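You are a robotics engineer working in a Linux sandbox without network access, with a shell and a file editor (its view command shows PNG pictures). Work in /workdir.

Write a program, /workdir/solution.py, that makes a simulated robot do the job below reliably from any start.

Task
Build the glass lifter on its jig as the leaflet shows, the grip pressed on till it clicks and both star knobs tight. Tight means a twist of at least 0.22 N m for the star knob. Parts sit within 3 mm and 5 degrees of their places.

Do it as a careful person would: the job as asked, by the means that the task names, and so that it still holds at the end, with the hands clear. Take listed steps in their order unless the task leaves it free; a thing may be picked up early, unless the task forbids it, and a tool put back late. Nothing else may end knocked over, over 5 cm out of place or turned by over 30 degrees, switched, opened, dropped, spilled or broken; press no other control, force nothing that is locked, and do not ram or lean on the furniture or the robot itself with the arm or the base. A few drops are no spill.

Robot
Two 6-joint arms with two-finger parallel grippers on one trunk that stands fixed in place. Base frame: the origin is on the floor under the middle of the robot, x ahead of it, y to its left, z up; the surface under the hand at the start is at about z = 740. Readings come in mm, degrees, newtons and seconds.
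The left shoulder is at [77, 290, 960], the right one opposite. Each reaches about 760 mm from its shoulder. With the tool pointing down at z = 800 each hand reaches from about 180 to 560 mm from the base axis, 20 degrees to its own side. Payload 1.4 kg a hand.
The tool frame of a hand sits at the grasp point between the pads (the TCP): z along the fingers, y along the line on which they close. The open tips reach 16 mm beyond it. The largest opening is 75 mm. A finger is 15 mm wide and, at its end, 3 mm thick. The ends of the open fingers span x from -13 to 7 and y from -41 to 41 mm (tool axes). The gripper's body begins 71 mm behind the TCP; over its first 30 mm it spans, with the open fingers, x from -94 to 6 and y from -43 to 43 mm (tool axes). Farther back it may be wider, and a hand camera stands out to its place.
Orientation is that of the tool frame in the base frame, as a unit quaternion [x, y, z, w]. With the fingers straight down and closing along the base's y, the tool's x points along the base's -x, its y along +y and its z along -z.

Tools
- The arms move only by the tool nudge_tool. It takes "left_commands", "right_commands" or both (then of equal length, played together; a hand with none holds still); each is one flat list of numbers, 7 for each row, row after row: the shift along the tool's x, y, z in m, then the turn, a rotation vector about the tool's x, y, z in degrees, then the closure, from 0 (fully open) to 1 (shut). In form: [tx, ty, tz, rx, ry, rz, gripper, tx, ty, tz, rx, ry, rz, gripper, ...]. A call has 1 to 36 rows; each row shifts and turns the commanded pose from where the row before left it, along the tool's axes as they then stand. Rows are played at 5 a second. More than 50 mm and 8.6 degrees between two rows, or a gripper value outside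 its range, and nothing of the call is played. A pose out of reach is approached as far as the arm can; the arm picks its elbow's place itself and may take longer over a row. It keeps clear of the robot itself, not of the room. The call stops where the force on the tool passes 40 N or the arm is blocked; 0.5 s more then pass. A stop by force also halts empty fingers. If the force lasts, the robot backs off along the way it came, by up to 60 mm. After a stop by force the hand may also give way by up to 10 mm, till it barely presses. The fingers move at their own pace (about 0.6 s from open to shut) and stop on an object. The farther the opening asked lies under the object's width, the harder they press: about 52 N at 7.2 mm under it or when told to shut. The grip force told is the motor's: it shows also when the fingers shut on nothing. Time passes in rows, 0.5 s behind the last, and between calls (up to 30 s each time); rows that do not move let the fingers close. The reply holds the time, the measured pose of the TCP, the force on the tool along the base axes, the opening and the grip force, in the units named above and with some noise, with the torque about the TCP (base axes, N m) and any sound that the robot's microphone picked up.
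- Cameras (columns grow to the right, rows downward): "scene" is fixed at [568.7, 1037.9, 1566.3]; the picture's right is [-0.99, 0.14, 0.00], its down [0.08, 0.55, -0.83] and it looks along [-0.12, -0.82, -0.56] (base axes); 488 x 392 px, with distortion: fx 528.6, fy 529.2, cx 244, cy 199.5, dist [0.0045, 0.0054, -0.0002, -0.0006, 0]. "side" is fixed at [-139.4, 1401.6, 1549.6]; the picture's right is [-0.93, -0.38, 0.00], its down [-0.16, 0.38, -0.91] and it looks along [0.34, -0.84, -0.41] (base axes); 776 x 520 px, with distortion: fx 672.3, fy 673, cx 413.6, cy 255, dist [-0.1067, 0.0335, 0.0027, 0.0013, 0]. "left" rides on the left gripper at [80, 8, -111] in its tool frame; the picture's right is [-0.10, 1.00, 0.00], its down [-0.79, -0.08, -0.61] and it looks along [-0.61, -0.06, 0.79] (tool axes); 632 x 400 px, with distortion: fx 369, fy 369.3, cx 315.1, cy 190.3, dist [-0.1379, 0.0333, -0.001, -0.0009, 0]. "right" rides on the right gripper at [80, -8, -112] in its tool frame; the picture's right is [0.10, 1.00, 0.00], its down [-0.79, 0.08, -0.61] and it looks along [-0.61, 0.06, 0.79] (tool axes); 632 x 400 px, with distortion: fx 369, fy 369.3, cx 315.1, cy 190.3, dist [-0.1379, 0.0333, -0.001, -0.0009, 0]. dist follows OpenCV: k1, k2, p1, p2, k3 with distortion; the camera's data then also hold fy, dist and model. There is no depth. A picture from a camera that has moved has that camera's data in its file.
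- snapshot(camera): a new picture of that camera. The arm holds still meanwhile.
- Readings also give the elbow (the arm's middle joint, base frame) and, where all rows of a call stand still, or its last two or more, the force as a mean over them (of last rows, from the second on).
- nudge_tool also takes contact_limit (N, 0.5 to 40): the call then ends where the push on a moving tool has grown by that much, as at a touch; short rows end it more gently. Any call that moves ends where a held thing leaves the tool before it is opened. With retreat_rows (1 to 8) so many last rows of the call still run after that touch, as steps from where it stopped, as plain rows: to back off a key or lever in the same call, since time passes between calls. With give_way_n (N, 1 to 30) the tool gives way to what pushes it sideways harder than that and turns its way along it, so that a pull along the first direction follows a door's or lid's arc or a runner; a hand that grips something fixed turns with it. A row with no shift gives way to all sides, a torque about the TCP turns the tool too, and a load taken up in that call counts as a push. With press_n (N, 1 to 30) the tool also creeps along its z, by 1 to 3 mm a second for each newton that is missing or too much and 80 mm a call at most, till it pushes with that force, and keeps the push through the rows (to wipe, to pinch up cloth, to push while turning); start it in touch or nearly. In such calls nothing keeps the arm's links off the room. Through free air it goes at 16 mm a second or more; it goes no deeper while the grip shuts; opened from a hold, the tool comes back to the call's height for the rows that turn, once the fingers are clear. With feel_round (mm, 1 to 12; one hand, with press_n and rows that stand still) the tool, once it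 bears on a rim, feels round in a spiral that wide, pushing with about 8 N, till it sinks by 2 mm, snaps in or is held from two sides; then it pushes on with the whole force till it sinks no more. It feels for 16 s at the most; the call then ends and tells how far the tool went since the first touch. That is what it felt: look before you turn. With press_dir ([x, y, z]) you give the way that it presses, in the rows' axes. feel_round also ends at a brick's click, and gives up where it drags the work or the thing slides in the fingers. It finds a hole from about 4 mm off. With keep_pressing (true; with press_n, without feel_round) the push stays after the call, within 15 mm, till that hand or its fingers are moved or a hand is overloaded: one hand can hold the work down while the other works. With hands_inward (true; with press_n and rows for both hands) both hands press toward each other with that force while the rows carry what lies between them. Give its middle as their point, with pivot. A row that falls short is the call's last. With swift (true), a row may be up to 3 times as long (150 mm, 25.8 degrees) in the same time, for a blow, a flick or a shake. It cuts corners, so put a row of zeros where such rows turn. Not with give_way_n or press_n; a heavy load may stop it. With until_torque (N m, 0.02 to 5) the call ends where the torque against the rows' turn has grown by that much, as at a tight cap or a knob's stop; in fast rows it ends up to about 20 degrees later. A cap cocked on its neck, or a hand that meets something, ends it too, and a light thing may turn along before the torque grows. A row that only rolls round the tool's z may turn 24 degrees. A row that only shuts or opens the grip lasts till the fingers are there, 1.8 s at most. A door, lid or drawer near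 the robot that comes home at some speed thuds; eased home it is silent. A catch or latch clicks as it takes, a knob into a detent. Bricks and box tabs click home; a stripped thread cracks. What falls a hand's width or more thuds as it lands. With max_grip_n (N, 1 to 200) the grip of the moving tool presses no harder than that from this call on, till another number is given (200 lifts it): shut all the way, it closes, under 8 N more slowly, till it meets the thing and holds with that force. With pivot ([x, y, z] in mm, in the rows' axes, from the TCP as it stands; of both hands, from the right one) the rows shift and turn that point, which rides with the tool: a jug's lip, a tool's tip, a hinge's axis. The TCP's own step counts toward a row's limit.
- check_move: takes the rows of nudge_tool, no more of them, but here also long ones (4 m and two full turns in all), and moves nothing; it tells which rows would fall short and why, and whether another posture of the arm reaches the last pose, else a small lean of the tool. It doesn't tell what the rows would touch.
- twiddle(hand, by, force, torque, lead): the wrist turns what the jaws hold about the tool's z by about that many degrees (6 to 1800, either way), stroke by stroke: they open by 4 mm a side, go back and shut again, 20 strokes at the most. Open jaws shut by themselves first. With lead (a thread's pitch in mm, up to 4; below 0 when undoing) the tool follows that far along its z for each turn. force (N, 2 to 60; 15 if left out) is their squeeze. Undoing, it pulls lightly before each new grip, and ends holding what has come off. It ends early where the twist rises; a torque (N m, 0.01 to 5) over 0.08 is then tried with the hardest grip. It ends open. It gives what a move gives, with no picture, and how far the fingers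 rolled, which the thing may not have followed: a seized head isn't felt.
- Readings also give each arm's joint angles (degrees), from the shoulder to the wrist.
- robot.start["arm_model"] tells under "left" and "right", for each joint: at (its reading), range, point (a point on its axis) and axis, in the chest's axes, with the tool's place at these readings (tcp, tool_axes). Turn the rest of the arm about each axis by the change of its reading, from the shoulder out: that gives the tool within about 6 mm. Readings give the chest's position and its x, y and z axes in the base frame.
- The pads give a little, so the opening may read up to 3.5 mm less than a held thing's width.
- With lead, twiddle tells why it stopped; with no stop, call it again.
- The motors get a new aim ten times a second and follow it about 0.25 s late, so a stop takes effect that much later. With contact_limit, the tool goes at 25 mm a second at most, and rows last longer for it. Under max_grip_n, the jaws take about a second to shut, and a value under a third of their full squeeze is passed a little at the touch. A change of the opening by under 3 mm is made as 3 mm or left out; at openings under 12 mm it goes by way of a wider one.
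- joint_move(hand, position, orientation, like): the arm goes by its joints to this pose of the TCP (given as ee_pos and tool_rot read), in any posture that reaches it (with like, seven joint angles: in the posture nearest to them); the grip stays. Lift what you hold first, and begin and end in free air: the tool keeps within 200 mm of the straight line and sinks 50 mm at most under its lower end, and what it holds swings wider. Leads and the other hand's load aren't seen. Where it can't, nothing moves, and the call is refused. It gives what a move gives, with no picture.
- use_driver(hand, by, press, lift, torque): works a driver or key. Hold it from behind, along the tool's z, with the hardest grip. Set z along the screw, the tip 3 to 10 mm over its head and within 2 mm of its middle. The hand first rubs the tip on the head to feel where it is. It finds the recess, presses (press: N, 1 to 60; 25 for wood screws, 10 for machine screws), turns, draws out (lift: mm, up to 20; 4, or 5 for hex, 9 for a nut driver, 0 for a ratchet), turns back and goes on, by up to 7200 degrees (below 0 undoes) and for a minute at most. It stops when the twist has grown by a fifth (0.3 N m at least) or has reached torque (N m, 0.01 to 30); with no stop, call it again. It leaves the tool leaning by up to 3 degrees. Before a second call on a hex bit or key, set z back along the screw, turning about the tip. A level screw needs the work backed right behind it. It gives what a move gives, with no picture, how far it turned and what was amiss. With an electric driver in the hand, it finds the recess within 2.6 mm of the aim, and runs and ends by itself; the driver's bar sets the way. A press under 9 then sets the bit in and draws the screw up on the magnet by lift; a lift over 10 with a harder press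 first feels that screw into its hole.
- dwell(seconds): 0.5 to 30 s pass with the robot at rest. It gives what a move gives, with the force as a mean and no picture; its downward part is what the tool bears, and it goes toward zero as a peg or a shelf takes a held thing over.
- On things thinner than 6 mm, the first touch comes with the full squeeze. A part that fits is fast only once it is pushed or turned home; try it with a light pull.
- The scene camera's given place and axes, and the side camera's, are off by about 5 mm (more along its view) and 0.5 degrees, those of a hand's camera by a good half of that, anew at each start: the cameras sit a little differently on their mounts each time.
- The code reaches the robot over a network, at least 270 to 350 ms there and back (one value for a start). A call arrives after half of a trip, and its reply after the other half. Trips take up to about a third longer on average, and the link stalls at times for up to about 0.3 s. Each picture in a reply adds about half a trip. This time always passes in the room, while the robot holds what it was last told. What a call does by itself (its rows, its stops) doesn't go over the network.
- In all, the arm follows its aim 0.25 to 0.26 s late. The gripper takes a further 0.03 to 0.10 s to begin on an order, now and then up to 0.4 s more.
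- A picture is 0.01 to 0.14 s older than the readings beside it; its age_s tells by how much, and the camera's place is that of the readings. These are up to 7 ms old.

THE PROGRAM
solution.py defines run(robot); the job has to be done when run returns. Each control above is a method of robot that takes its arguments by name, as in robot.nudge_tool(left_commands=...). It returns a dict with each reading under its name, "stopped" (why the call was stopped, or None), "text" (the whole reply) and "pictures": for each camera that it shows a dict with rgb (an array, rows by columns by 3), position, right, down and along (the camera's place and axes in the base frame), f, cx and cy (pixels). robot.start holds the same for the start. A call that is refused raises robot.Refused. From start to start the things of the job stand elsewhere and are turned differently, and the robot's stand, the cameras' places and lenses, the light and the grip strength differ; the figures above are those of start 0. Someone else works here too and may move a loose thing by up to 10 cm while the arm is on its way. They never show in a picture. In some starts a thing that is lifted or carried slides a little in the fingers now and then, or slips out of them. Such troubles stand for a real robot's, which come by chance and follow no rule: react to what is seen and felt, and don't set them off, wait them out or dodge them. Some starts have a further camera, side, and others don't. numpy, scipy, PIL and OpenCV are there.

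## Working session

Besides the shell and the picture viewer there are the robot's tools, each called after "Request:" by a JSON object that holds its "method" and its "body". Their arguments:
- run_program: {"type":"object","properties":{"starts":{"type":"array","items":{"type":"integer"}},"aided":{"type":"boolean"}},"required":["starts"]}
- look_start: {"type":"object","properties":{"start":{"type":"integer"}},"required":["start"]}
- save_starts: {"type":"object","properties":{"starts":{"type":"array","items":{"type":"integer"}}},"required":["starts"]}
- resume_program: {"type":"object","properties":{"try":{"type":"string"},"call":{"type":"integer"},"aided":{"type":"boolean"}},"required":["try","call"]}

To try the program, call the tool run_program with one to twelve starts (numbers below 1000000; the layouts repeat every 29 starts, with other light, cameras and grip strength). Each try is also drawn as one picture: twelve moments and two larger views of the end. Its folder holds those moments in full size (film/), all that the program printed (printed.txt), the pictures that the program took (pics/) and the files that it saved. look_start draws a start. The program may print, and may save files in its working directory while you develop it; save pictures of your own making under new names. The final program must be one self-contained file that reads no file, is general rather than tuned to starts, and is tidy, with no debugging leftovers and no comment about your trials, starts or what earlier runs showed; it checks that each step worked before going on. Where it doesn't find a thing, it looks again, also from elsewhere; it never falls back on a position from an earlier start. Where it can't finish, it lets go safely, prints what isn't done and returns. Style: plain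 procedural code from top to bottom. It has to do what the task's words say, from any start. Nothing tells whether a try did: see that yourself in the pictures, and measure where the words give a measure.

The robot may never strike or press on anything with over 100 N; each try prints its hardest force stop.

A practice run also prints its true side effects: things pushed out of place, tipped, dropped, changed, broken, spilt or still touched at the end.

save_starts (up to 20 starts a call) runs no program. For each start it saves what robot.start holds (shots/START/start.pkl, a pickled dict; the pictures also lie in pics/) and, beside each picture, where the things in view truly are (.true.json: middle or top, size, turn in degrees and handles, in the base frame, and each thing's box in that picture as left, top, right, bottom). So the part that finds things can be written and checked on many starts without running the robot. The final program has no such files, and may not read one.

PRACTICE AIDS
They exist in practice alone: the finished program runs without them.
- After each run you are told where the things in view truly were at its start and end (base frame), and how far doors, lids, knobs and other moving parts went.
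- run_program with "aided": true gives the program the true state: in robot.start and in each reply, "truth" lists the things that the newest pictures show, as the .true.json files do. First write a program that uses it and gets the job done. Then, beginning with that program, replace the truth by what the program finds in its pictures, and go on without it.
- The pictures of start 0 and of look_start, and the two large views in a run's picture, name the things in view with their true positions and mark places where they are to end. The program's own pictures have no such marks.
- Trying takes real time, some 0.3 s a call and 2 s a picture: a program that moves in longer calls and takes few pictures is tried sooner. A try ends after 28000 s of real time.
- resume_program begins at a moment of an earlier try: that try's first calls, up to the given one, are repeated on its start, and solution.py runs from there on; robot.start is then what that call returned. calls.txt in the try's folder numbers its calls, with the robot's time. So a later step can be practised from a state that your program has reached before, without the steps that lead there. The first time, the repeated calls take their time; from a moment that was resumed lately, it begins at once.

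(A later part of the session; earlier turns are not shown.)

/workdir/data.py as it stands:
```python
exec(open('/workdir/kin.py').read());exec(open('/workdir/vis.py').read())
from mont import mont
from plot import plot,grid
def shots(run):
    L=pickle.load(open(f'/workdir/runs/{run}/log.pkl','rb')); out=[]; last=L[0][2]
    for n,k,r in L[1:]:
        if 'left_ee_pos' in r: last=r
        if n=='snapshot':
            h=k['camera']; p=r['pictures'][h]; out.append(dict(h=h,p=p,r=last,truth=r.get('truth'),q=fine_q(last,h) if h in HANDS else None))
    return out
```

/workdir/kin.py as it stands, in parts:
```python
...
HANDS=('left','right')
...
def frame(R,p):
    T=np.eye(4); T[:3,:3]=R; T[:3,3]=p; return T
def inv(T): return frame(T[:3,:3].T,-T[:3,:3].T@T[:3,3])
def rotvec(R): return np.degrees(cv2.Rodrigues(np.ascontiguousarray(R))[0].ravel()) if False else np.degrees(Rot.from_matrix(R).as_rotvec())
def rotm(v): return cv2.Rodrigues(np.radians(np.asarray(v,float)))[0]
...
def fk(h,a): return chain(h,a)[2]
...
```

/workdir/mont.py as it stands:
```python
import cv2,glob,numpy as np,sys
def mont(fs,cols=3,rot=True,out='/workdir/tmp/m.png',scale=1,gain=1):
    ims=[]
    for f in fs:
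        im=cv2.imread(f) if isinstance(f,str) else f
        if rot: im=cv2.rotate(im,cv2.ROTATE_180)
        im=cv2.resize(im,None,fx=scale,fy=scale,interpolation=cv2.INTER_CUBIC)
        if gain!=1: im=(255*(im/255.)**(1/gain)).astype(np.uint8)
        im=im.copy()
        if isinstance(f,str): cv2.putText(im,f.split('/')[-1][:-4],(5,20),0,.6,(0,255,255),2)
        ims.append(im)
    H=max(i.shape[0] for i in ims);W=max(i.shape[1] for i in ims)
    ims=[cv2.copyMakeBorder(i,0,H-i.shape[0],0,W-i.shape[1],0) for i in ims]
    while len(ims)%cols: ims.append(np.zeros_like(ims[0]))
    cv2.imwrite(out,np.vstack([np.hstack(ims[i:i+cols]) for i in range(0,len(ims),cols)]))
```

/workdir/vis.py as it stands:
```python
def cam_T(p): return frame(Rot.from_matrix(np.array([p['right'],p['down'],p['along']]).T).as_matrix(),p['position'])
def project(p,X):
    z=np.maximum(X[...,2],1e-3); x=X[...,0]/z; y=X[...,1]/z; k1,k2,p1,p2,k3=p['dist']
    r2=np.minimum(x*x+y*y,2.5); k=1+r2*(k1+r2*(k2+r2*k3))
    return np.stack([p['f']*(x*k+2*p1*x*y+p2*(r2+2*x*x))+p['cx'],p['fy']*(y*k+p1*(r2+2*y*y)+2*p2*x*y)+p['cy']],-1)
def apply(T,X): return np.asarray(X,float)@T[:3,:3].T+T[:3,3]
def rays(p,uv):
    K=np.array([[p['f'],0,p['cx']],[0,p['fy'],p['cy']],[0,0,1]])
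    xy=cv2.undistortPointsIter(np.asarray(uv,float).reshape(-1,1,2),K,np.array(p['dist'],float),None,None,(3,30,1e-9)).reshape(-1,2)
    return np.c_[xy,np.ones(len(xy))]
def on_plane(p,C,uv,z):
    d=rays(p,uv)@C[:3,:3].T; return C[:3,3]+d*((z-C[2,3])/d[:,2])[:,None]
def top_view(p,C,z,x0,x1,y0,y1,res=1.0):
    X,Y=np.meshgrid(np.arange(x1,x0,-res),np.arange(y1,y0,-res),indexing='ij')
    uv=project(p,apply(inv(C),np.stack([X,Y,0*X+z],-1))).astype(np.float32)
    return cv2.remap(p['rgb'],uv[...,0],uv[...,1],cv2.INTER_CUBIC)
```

View /workdir/tmp/m.png

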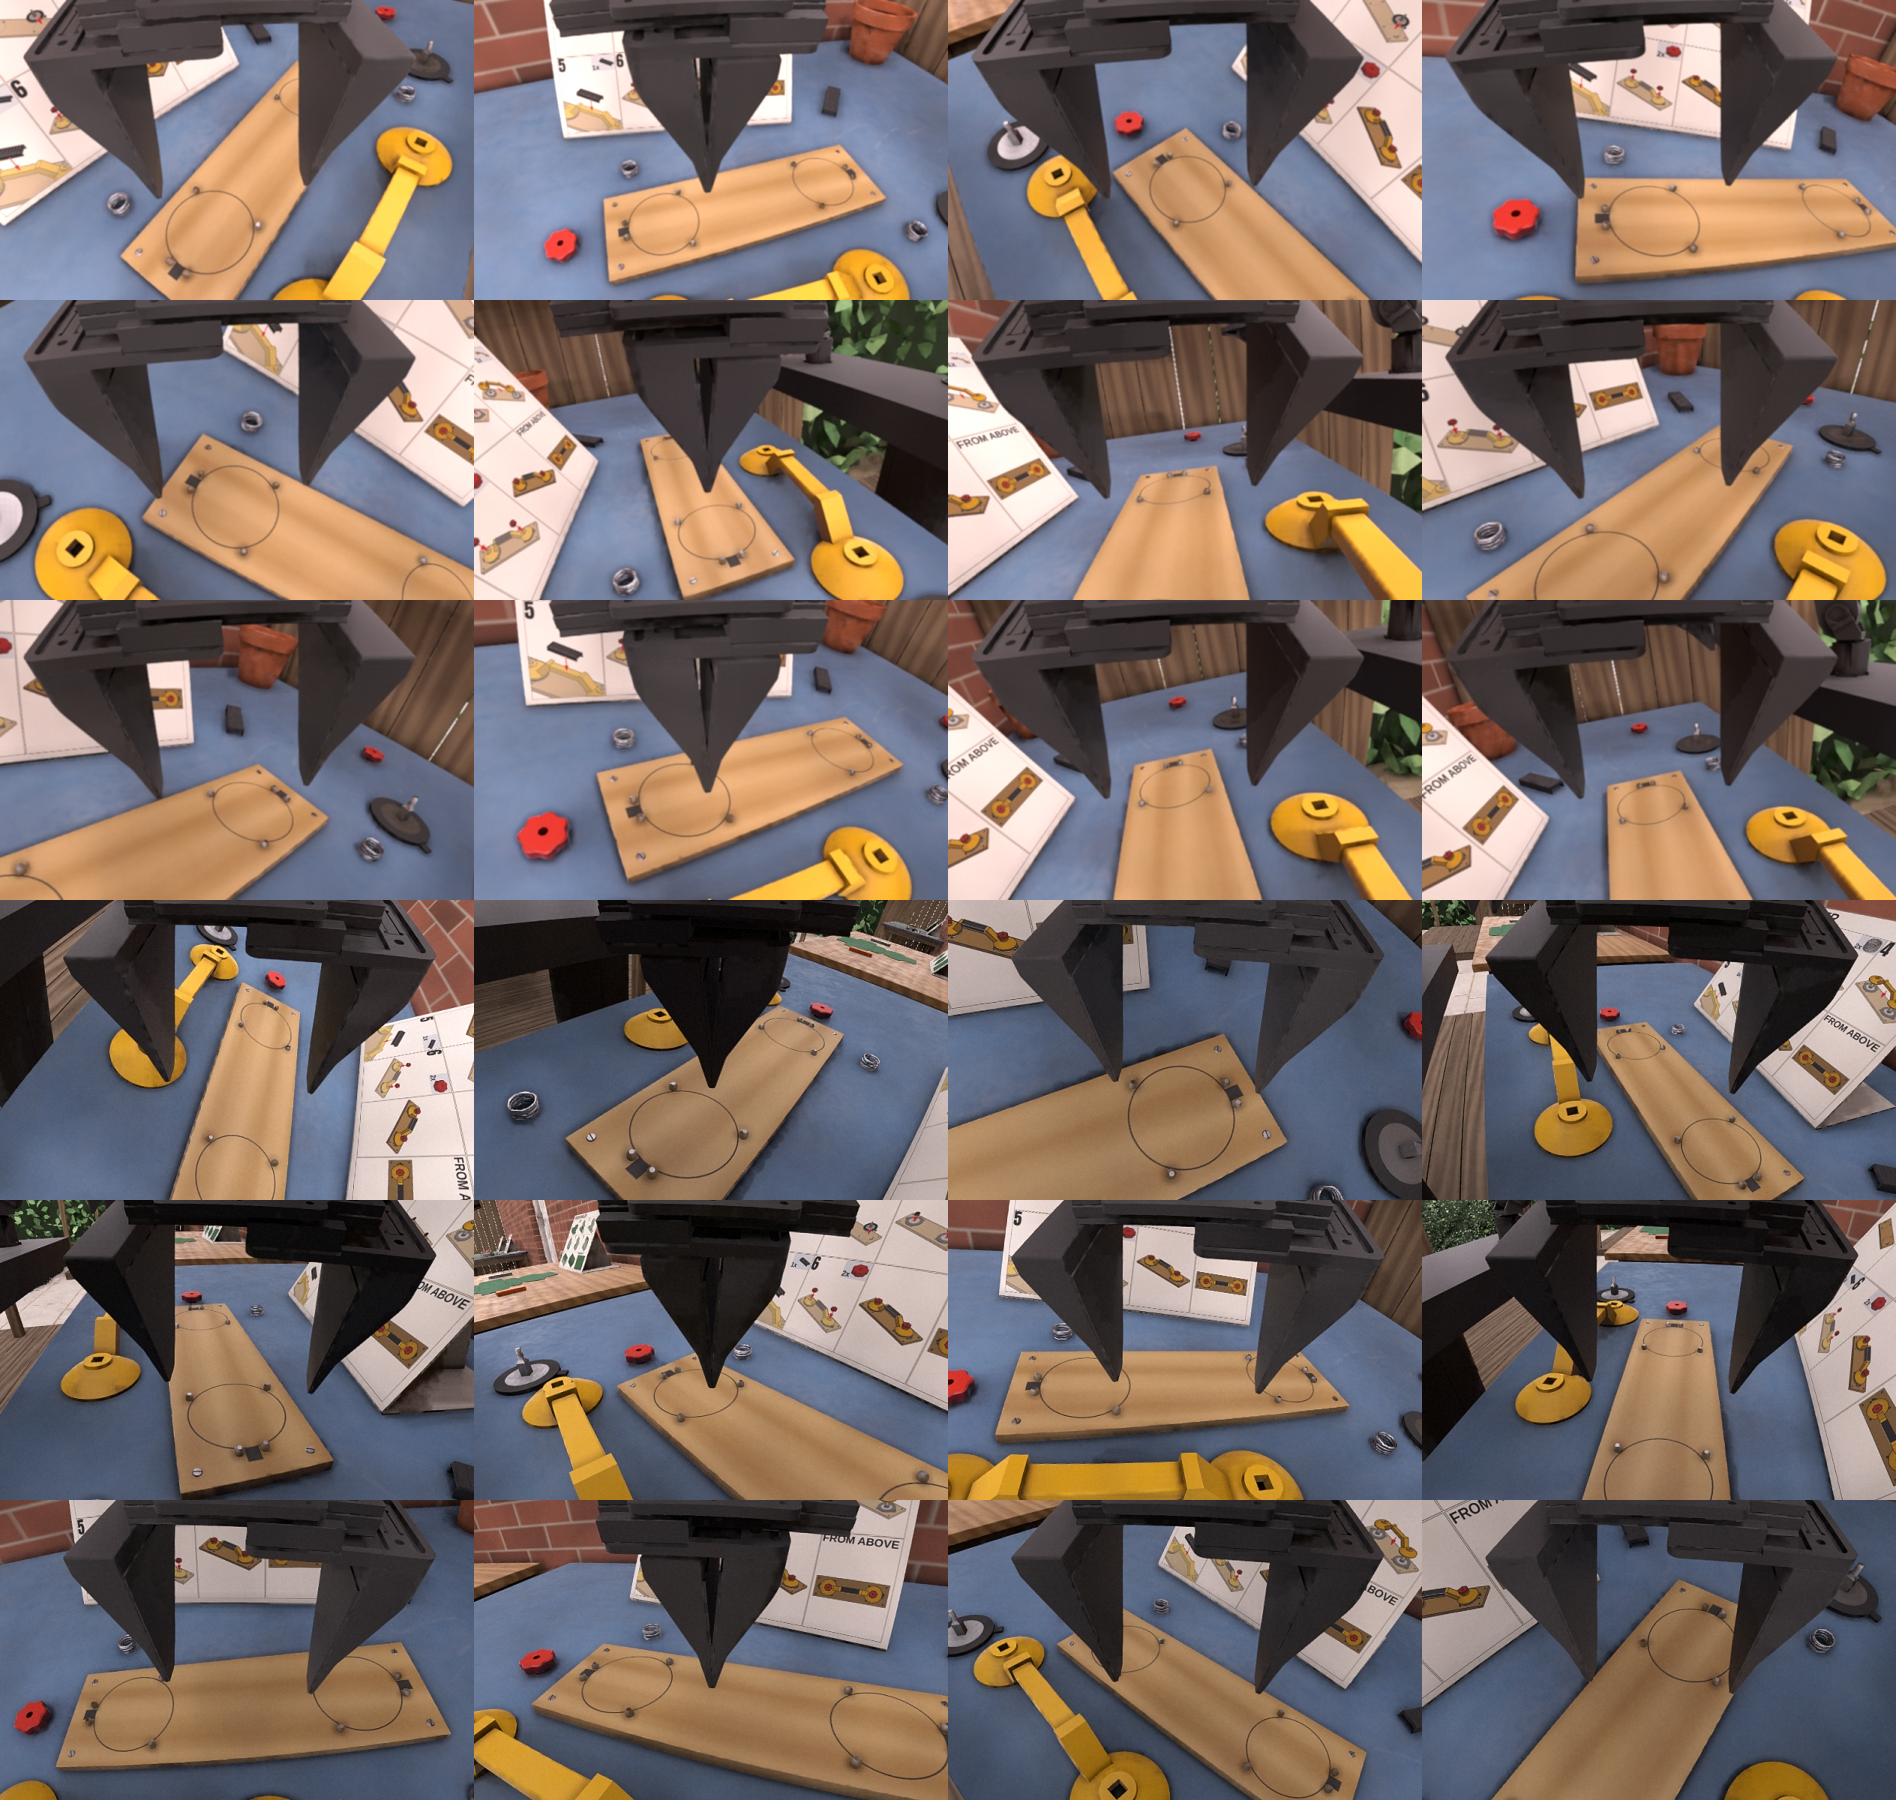

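View /workdir/tmp/m2.png

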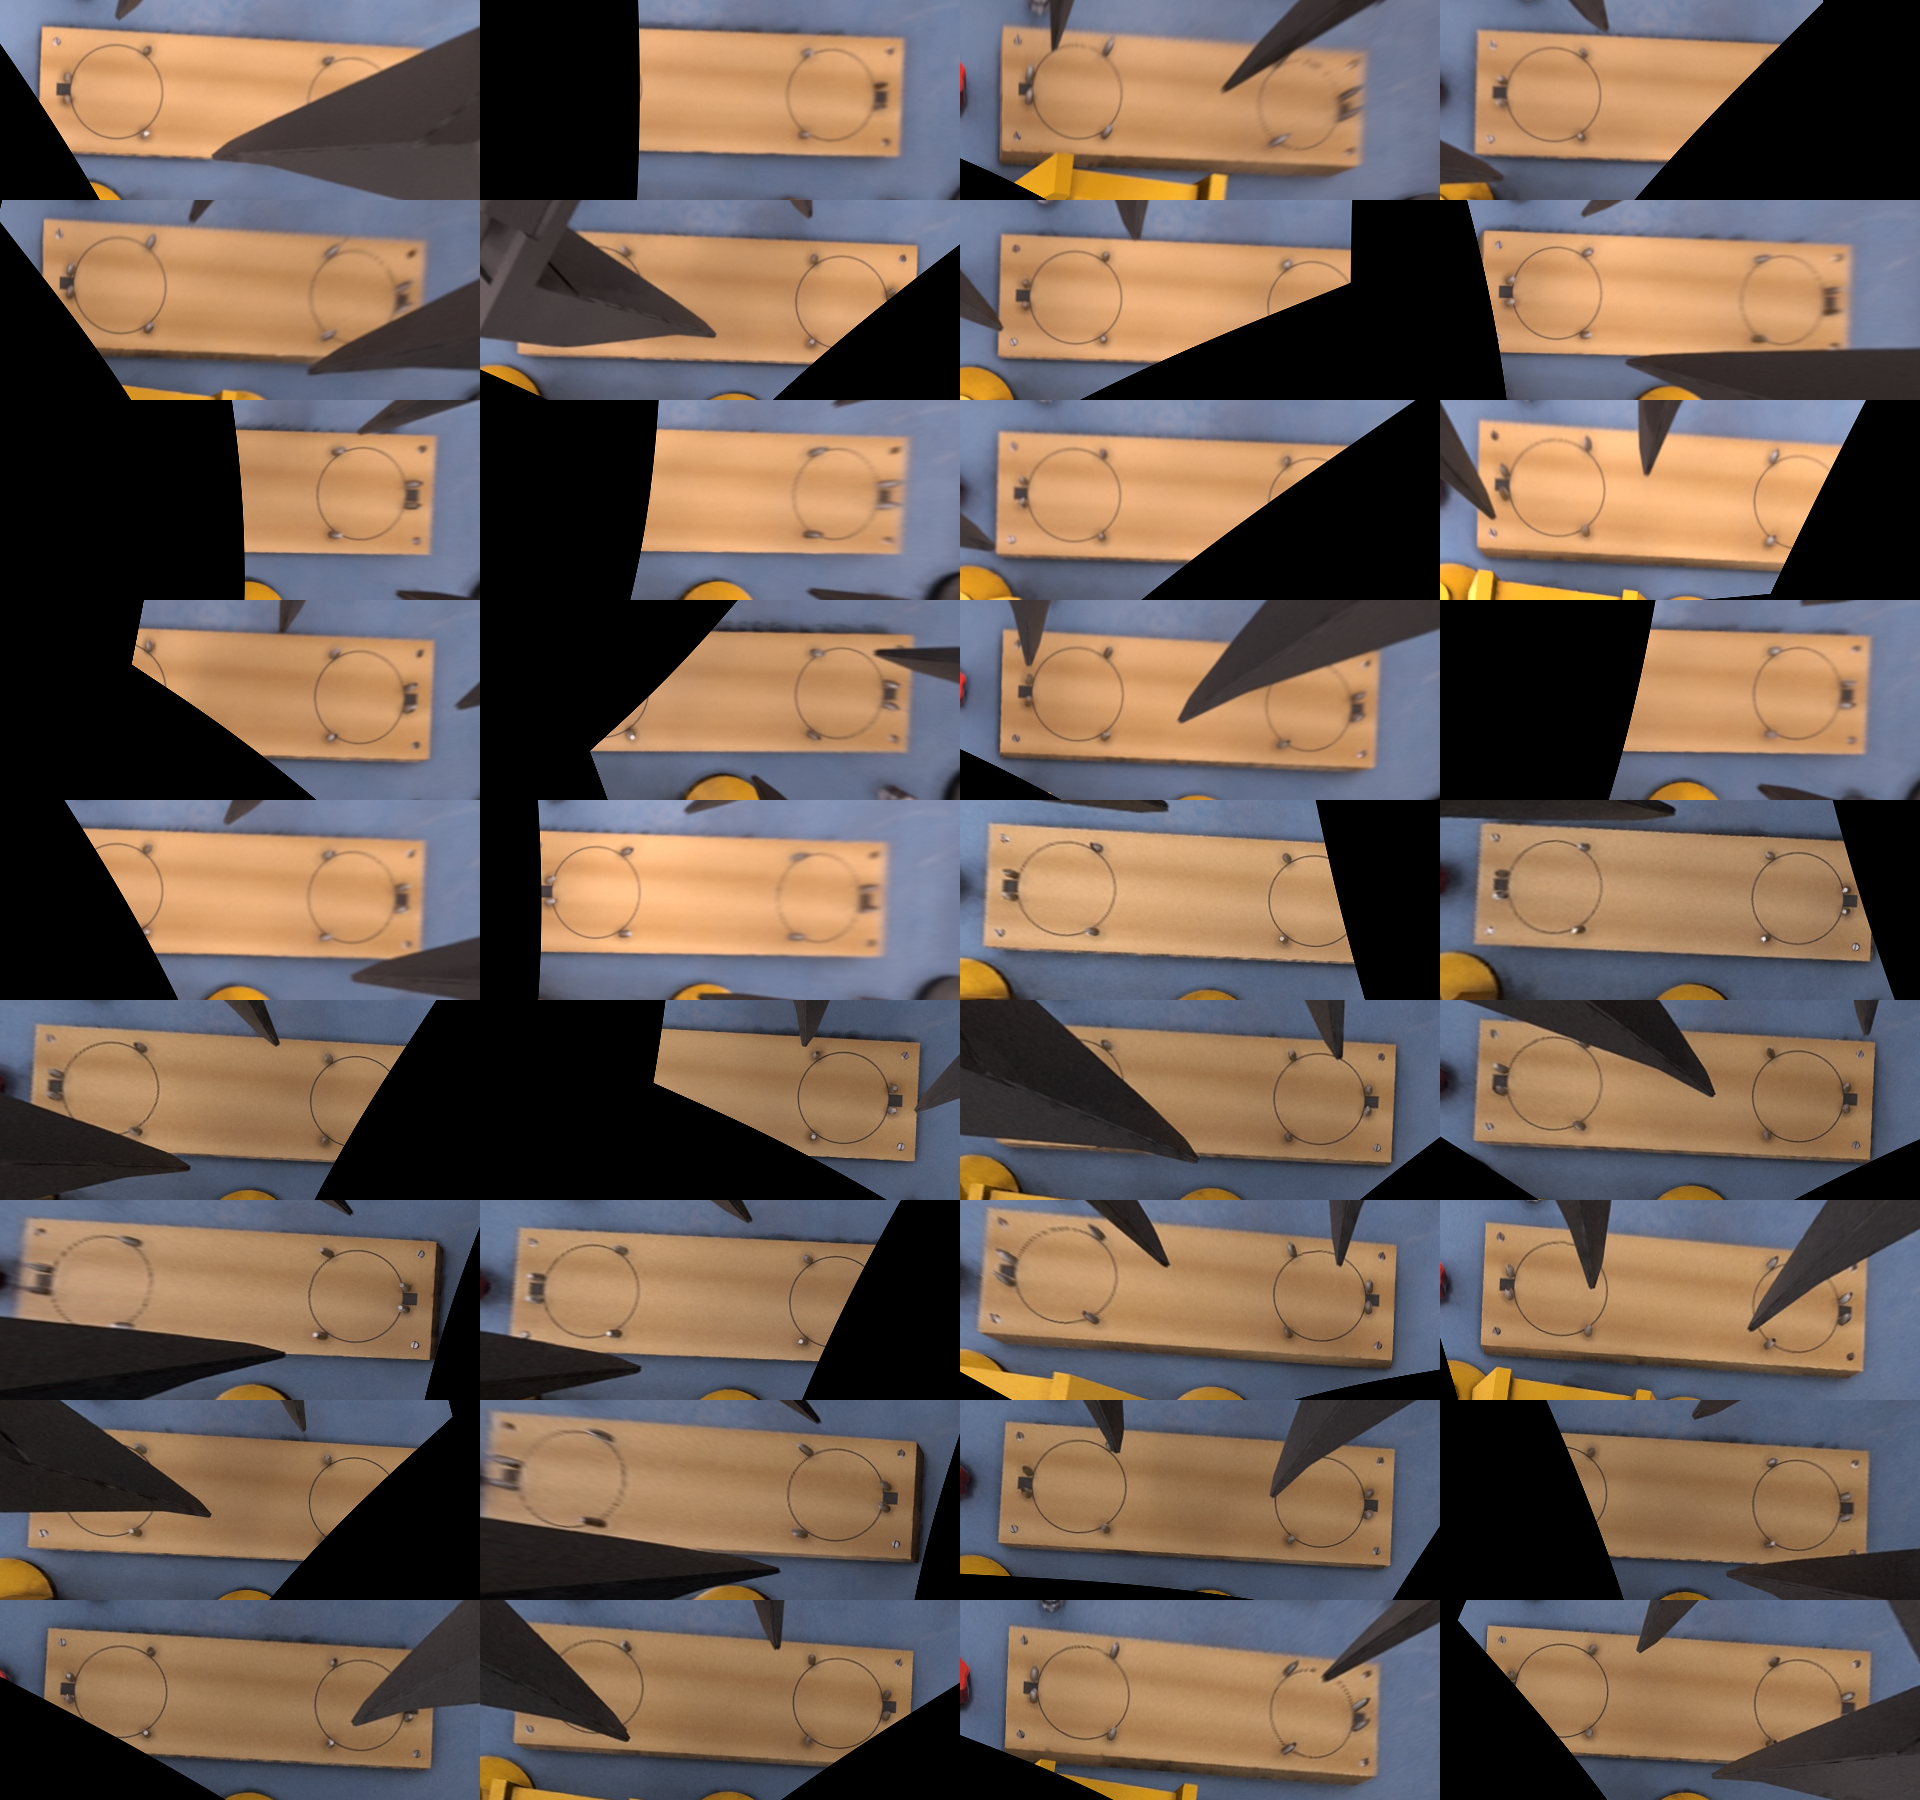

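```bash
cd /workdir; python3 -c "
exec(open('data.py').read())
S=shots('006_start5')
ims=[]
for h in HANDS:
  for closed in (0,1):
    s=[x for x in S if x['h']==h and (x['r'][h+'_width']<30)==closed]
    print(h,[x['r'][h+'_width'] for x in s][:5])
    A=np.array([x['p']['rgb'] for x in s]).astype(np.float32)
    m=np.mean(A,0); m=255*(m/255)**.6
    im=cv2.resize(cv2.rotate(m.astype(np.uint8),cv2.ROTATE_180)[:300,:,::-1],None,fx=1.5,fy=1.5,interpolation=cv2.INTER_CUBIC)
    ims.append(im)
mont(ims,cols=2,rot=False)
"
```

```text
left [75.0, 75.0, 75.0, 75.0, 75.0]
left [0.0, 0.0, 0.0, 0.0, 0.0]
right [75.0, 75.0, 75.0, 75.0, 75.0]
right [0.0, 0.0, 0.0, 0.0, 0.0]
```

View /workdir/tmp/m.png

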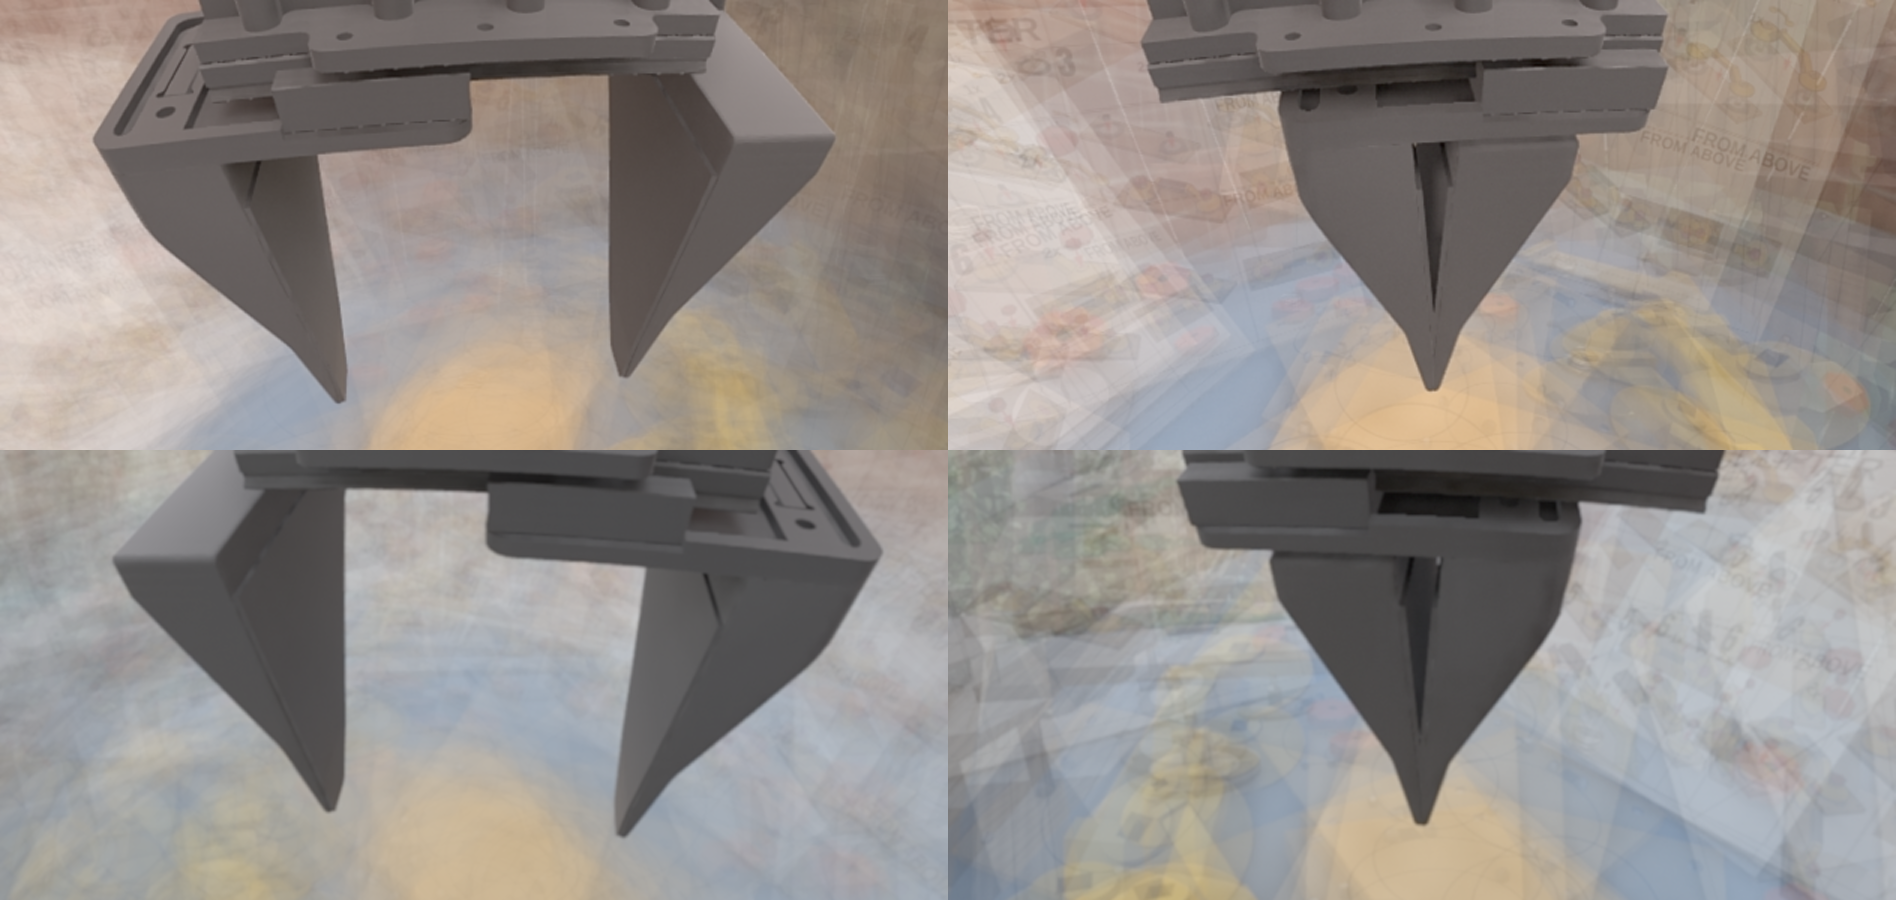

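```bash
cd /workdir; python3 -c "
exec(open('data.py').read())
from scipy.optimize import least_squares
S=shots('006_start5'); p=S[0]['p']
Ms=[]
for run in ('006_start5','006_start1','006_start0'):
  S=shots(run)
  for h in HANDS:
    M=[inv(fk(s['h'],s['q']))@cam_T(s['p']) for s in S if s['h']==h]
    print(h,np.mean([x[:3,3] for x in M],0),np.mean([rotvec(x[:3,:3]) for x in M],0))
    if not Ms: Ms.append(frame(rotm(np.mean([rotvec(x[:3,:3]) for x in M],0)),np.mean([x[:3,3] for x in M],0)))
M=Ms[0]
def o(u,v): return np.array([631-(u+.5)/1.5+.5,399-(v+.5)/1.5+.5])
for name,sg,a,b in [('tipA',1,(342,401),(483,390)),('A1',1,(293,349),(455,328)),('A2',1,(155,238),(355,205)),('A3',1,(95,140),(332,118)),('rack',1,(470,75),(718,66)),('rack2',1,(470,128),(702,120)),('tipB',-1,(625,377),(487,390)),('B1',-1,(668,325),(513,328)),('B2',-1,(818,173),(622,180)),('B3',-1,(834,138),(631,141))]:
    f=lambda X: np.r_[project(p,apply(inv(M),X+[0,sg*37.5,0]))-o(*a),project(p,apply(inv(M),X))-o(*b)]
    r=least_squares(f,[0,0,0.]); print(name,r.x,r.fun)
for name,y,a in [('inA1',37.5,(347,375)),('inA1',37.5,(346,400)),('inA2',37.5,(319,157)),('inB0',-37.5,(621,376)),('inB1',-37.5,(611,350)),('inB2',-37.5,(609,75))]:
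    d=rays(p,o(*a))[0]@M[:3,:3].T; print(name,M[:3,3]+d*(y-M[1,3])/d[1])
"
python3 -c "
exec(open('data.py').read())
S=shots('006_start12')
ims=[]
for s in S[0],S[40],S[50]:
  im=s['p']['rgb'][20:130,230:390,::-1]
  y=cv2.cvtColor(im,cv2.COLOR_BGR2YCrCb)
  ims+=[im,cv2.cvtColor(y[...,0],8),cv2.cvtColor(cv2.normalize(y[...,1],None,0,255,32),8)]
mont([cv2.resize(i,None,fx=4,fy=4,interpolation=0) for i in ims],rot=False)
"
```

```text
left [  79.84    8.27 -111.75] [-28.42 -31.35  91.78]
right [  79.59   -7.92 -111.22] [-30.61 -27.73  81.12]
left [  80.37    7.29 -112.07] [-28.5  -31.41  91.75]
right [  80.62   -7.5  -111.3 ] [-30.51 -27.74  81.08]
left [  80.14    7.27 -111.93] [-28.4  -31.37  91.83]
right [  80.68   -8.16 -111.46] [-30.6  -27.74  81.18]
tipA [ 6.58 -1.29 16.99] [-0.01 -0.16  0.01  0.16]
A1 [ 5.37  5.3  -8.46] [ 0.21  2.75 -0.22 -2.75]
A2 [  3.46  22.23 -44.87] [ 0.5   5.13 -0.39 -5.05]
A3 [  4.95  22.5  -65.61] [-0.09 -0.71  0.06  0.7 ]
rack [  6.25 -35.85 -71.99] [ 0.05  1.03  0.   -1.09]
rack2 [  6.77 -35.77 -63.13] [-0.01 -0.21  0.    0.22]
tipB [ 7.49 -2.24 15.59] [-0.01 -0.15  0.01  0.15]
B1 [ 6.05 -8.14 -7.33] [ 0.27  3.27 -0.26 -3.16]
B2 [  8.46 -23.9  -52.73] [-0.   -0.04  0.    0.04]
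B3 [  7.16 -24.4  -59.56] [ 0.    0.4  -0.01 -0.38]
inA1 [-8.52 37.5  28.16]
inA1 [-0.12 37.5  28.22]
inA2 [-44.32  37.5  -23.51]
inB0 [  8.91 -37.5   12.23]
inB1 [ -0.56 -37.5   14.  ]
inB2 [-44.16 -37.5  -43.  ]
```

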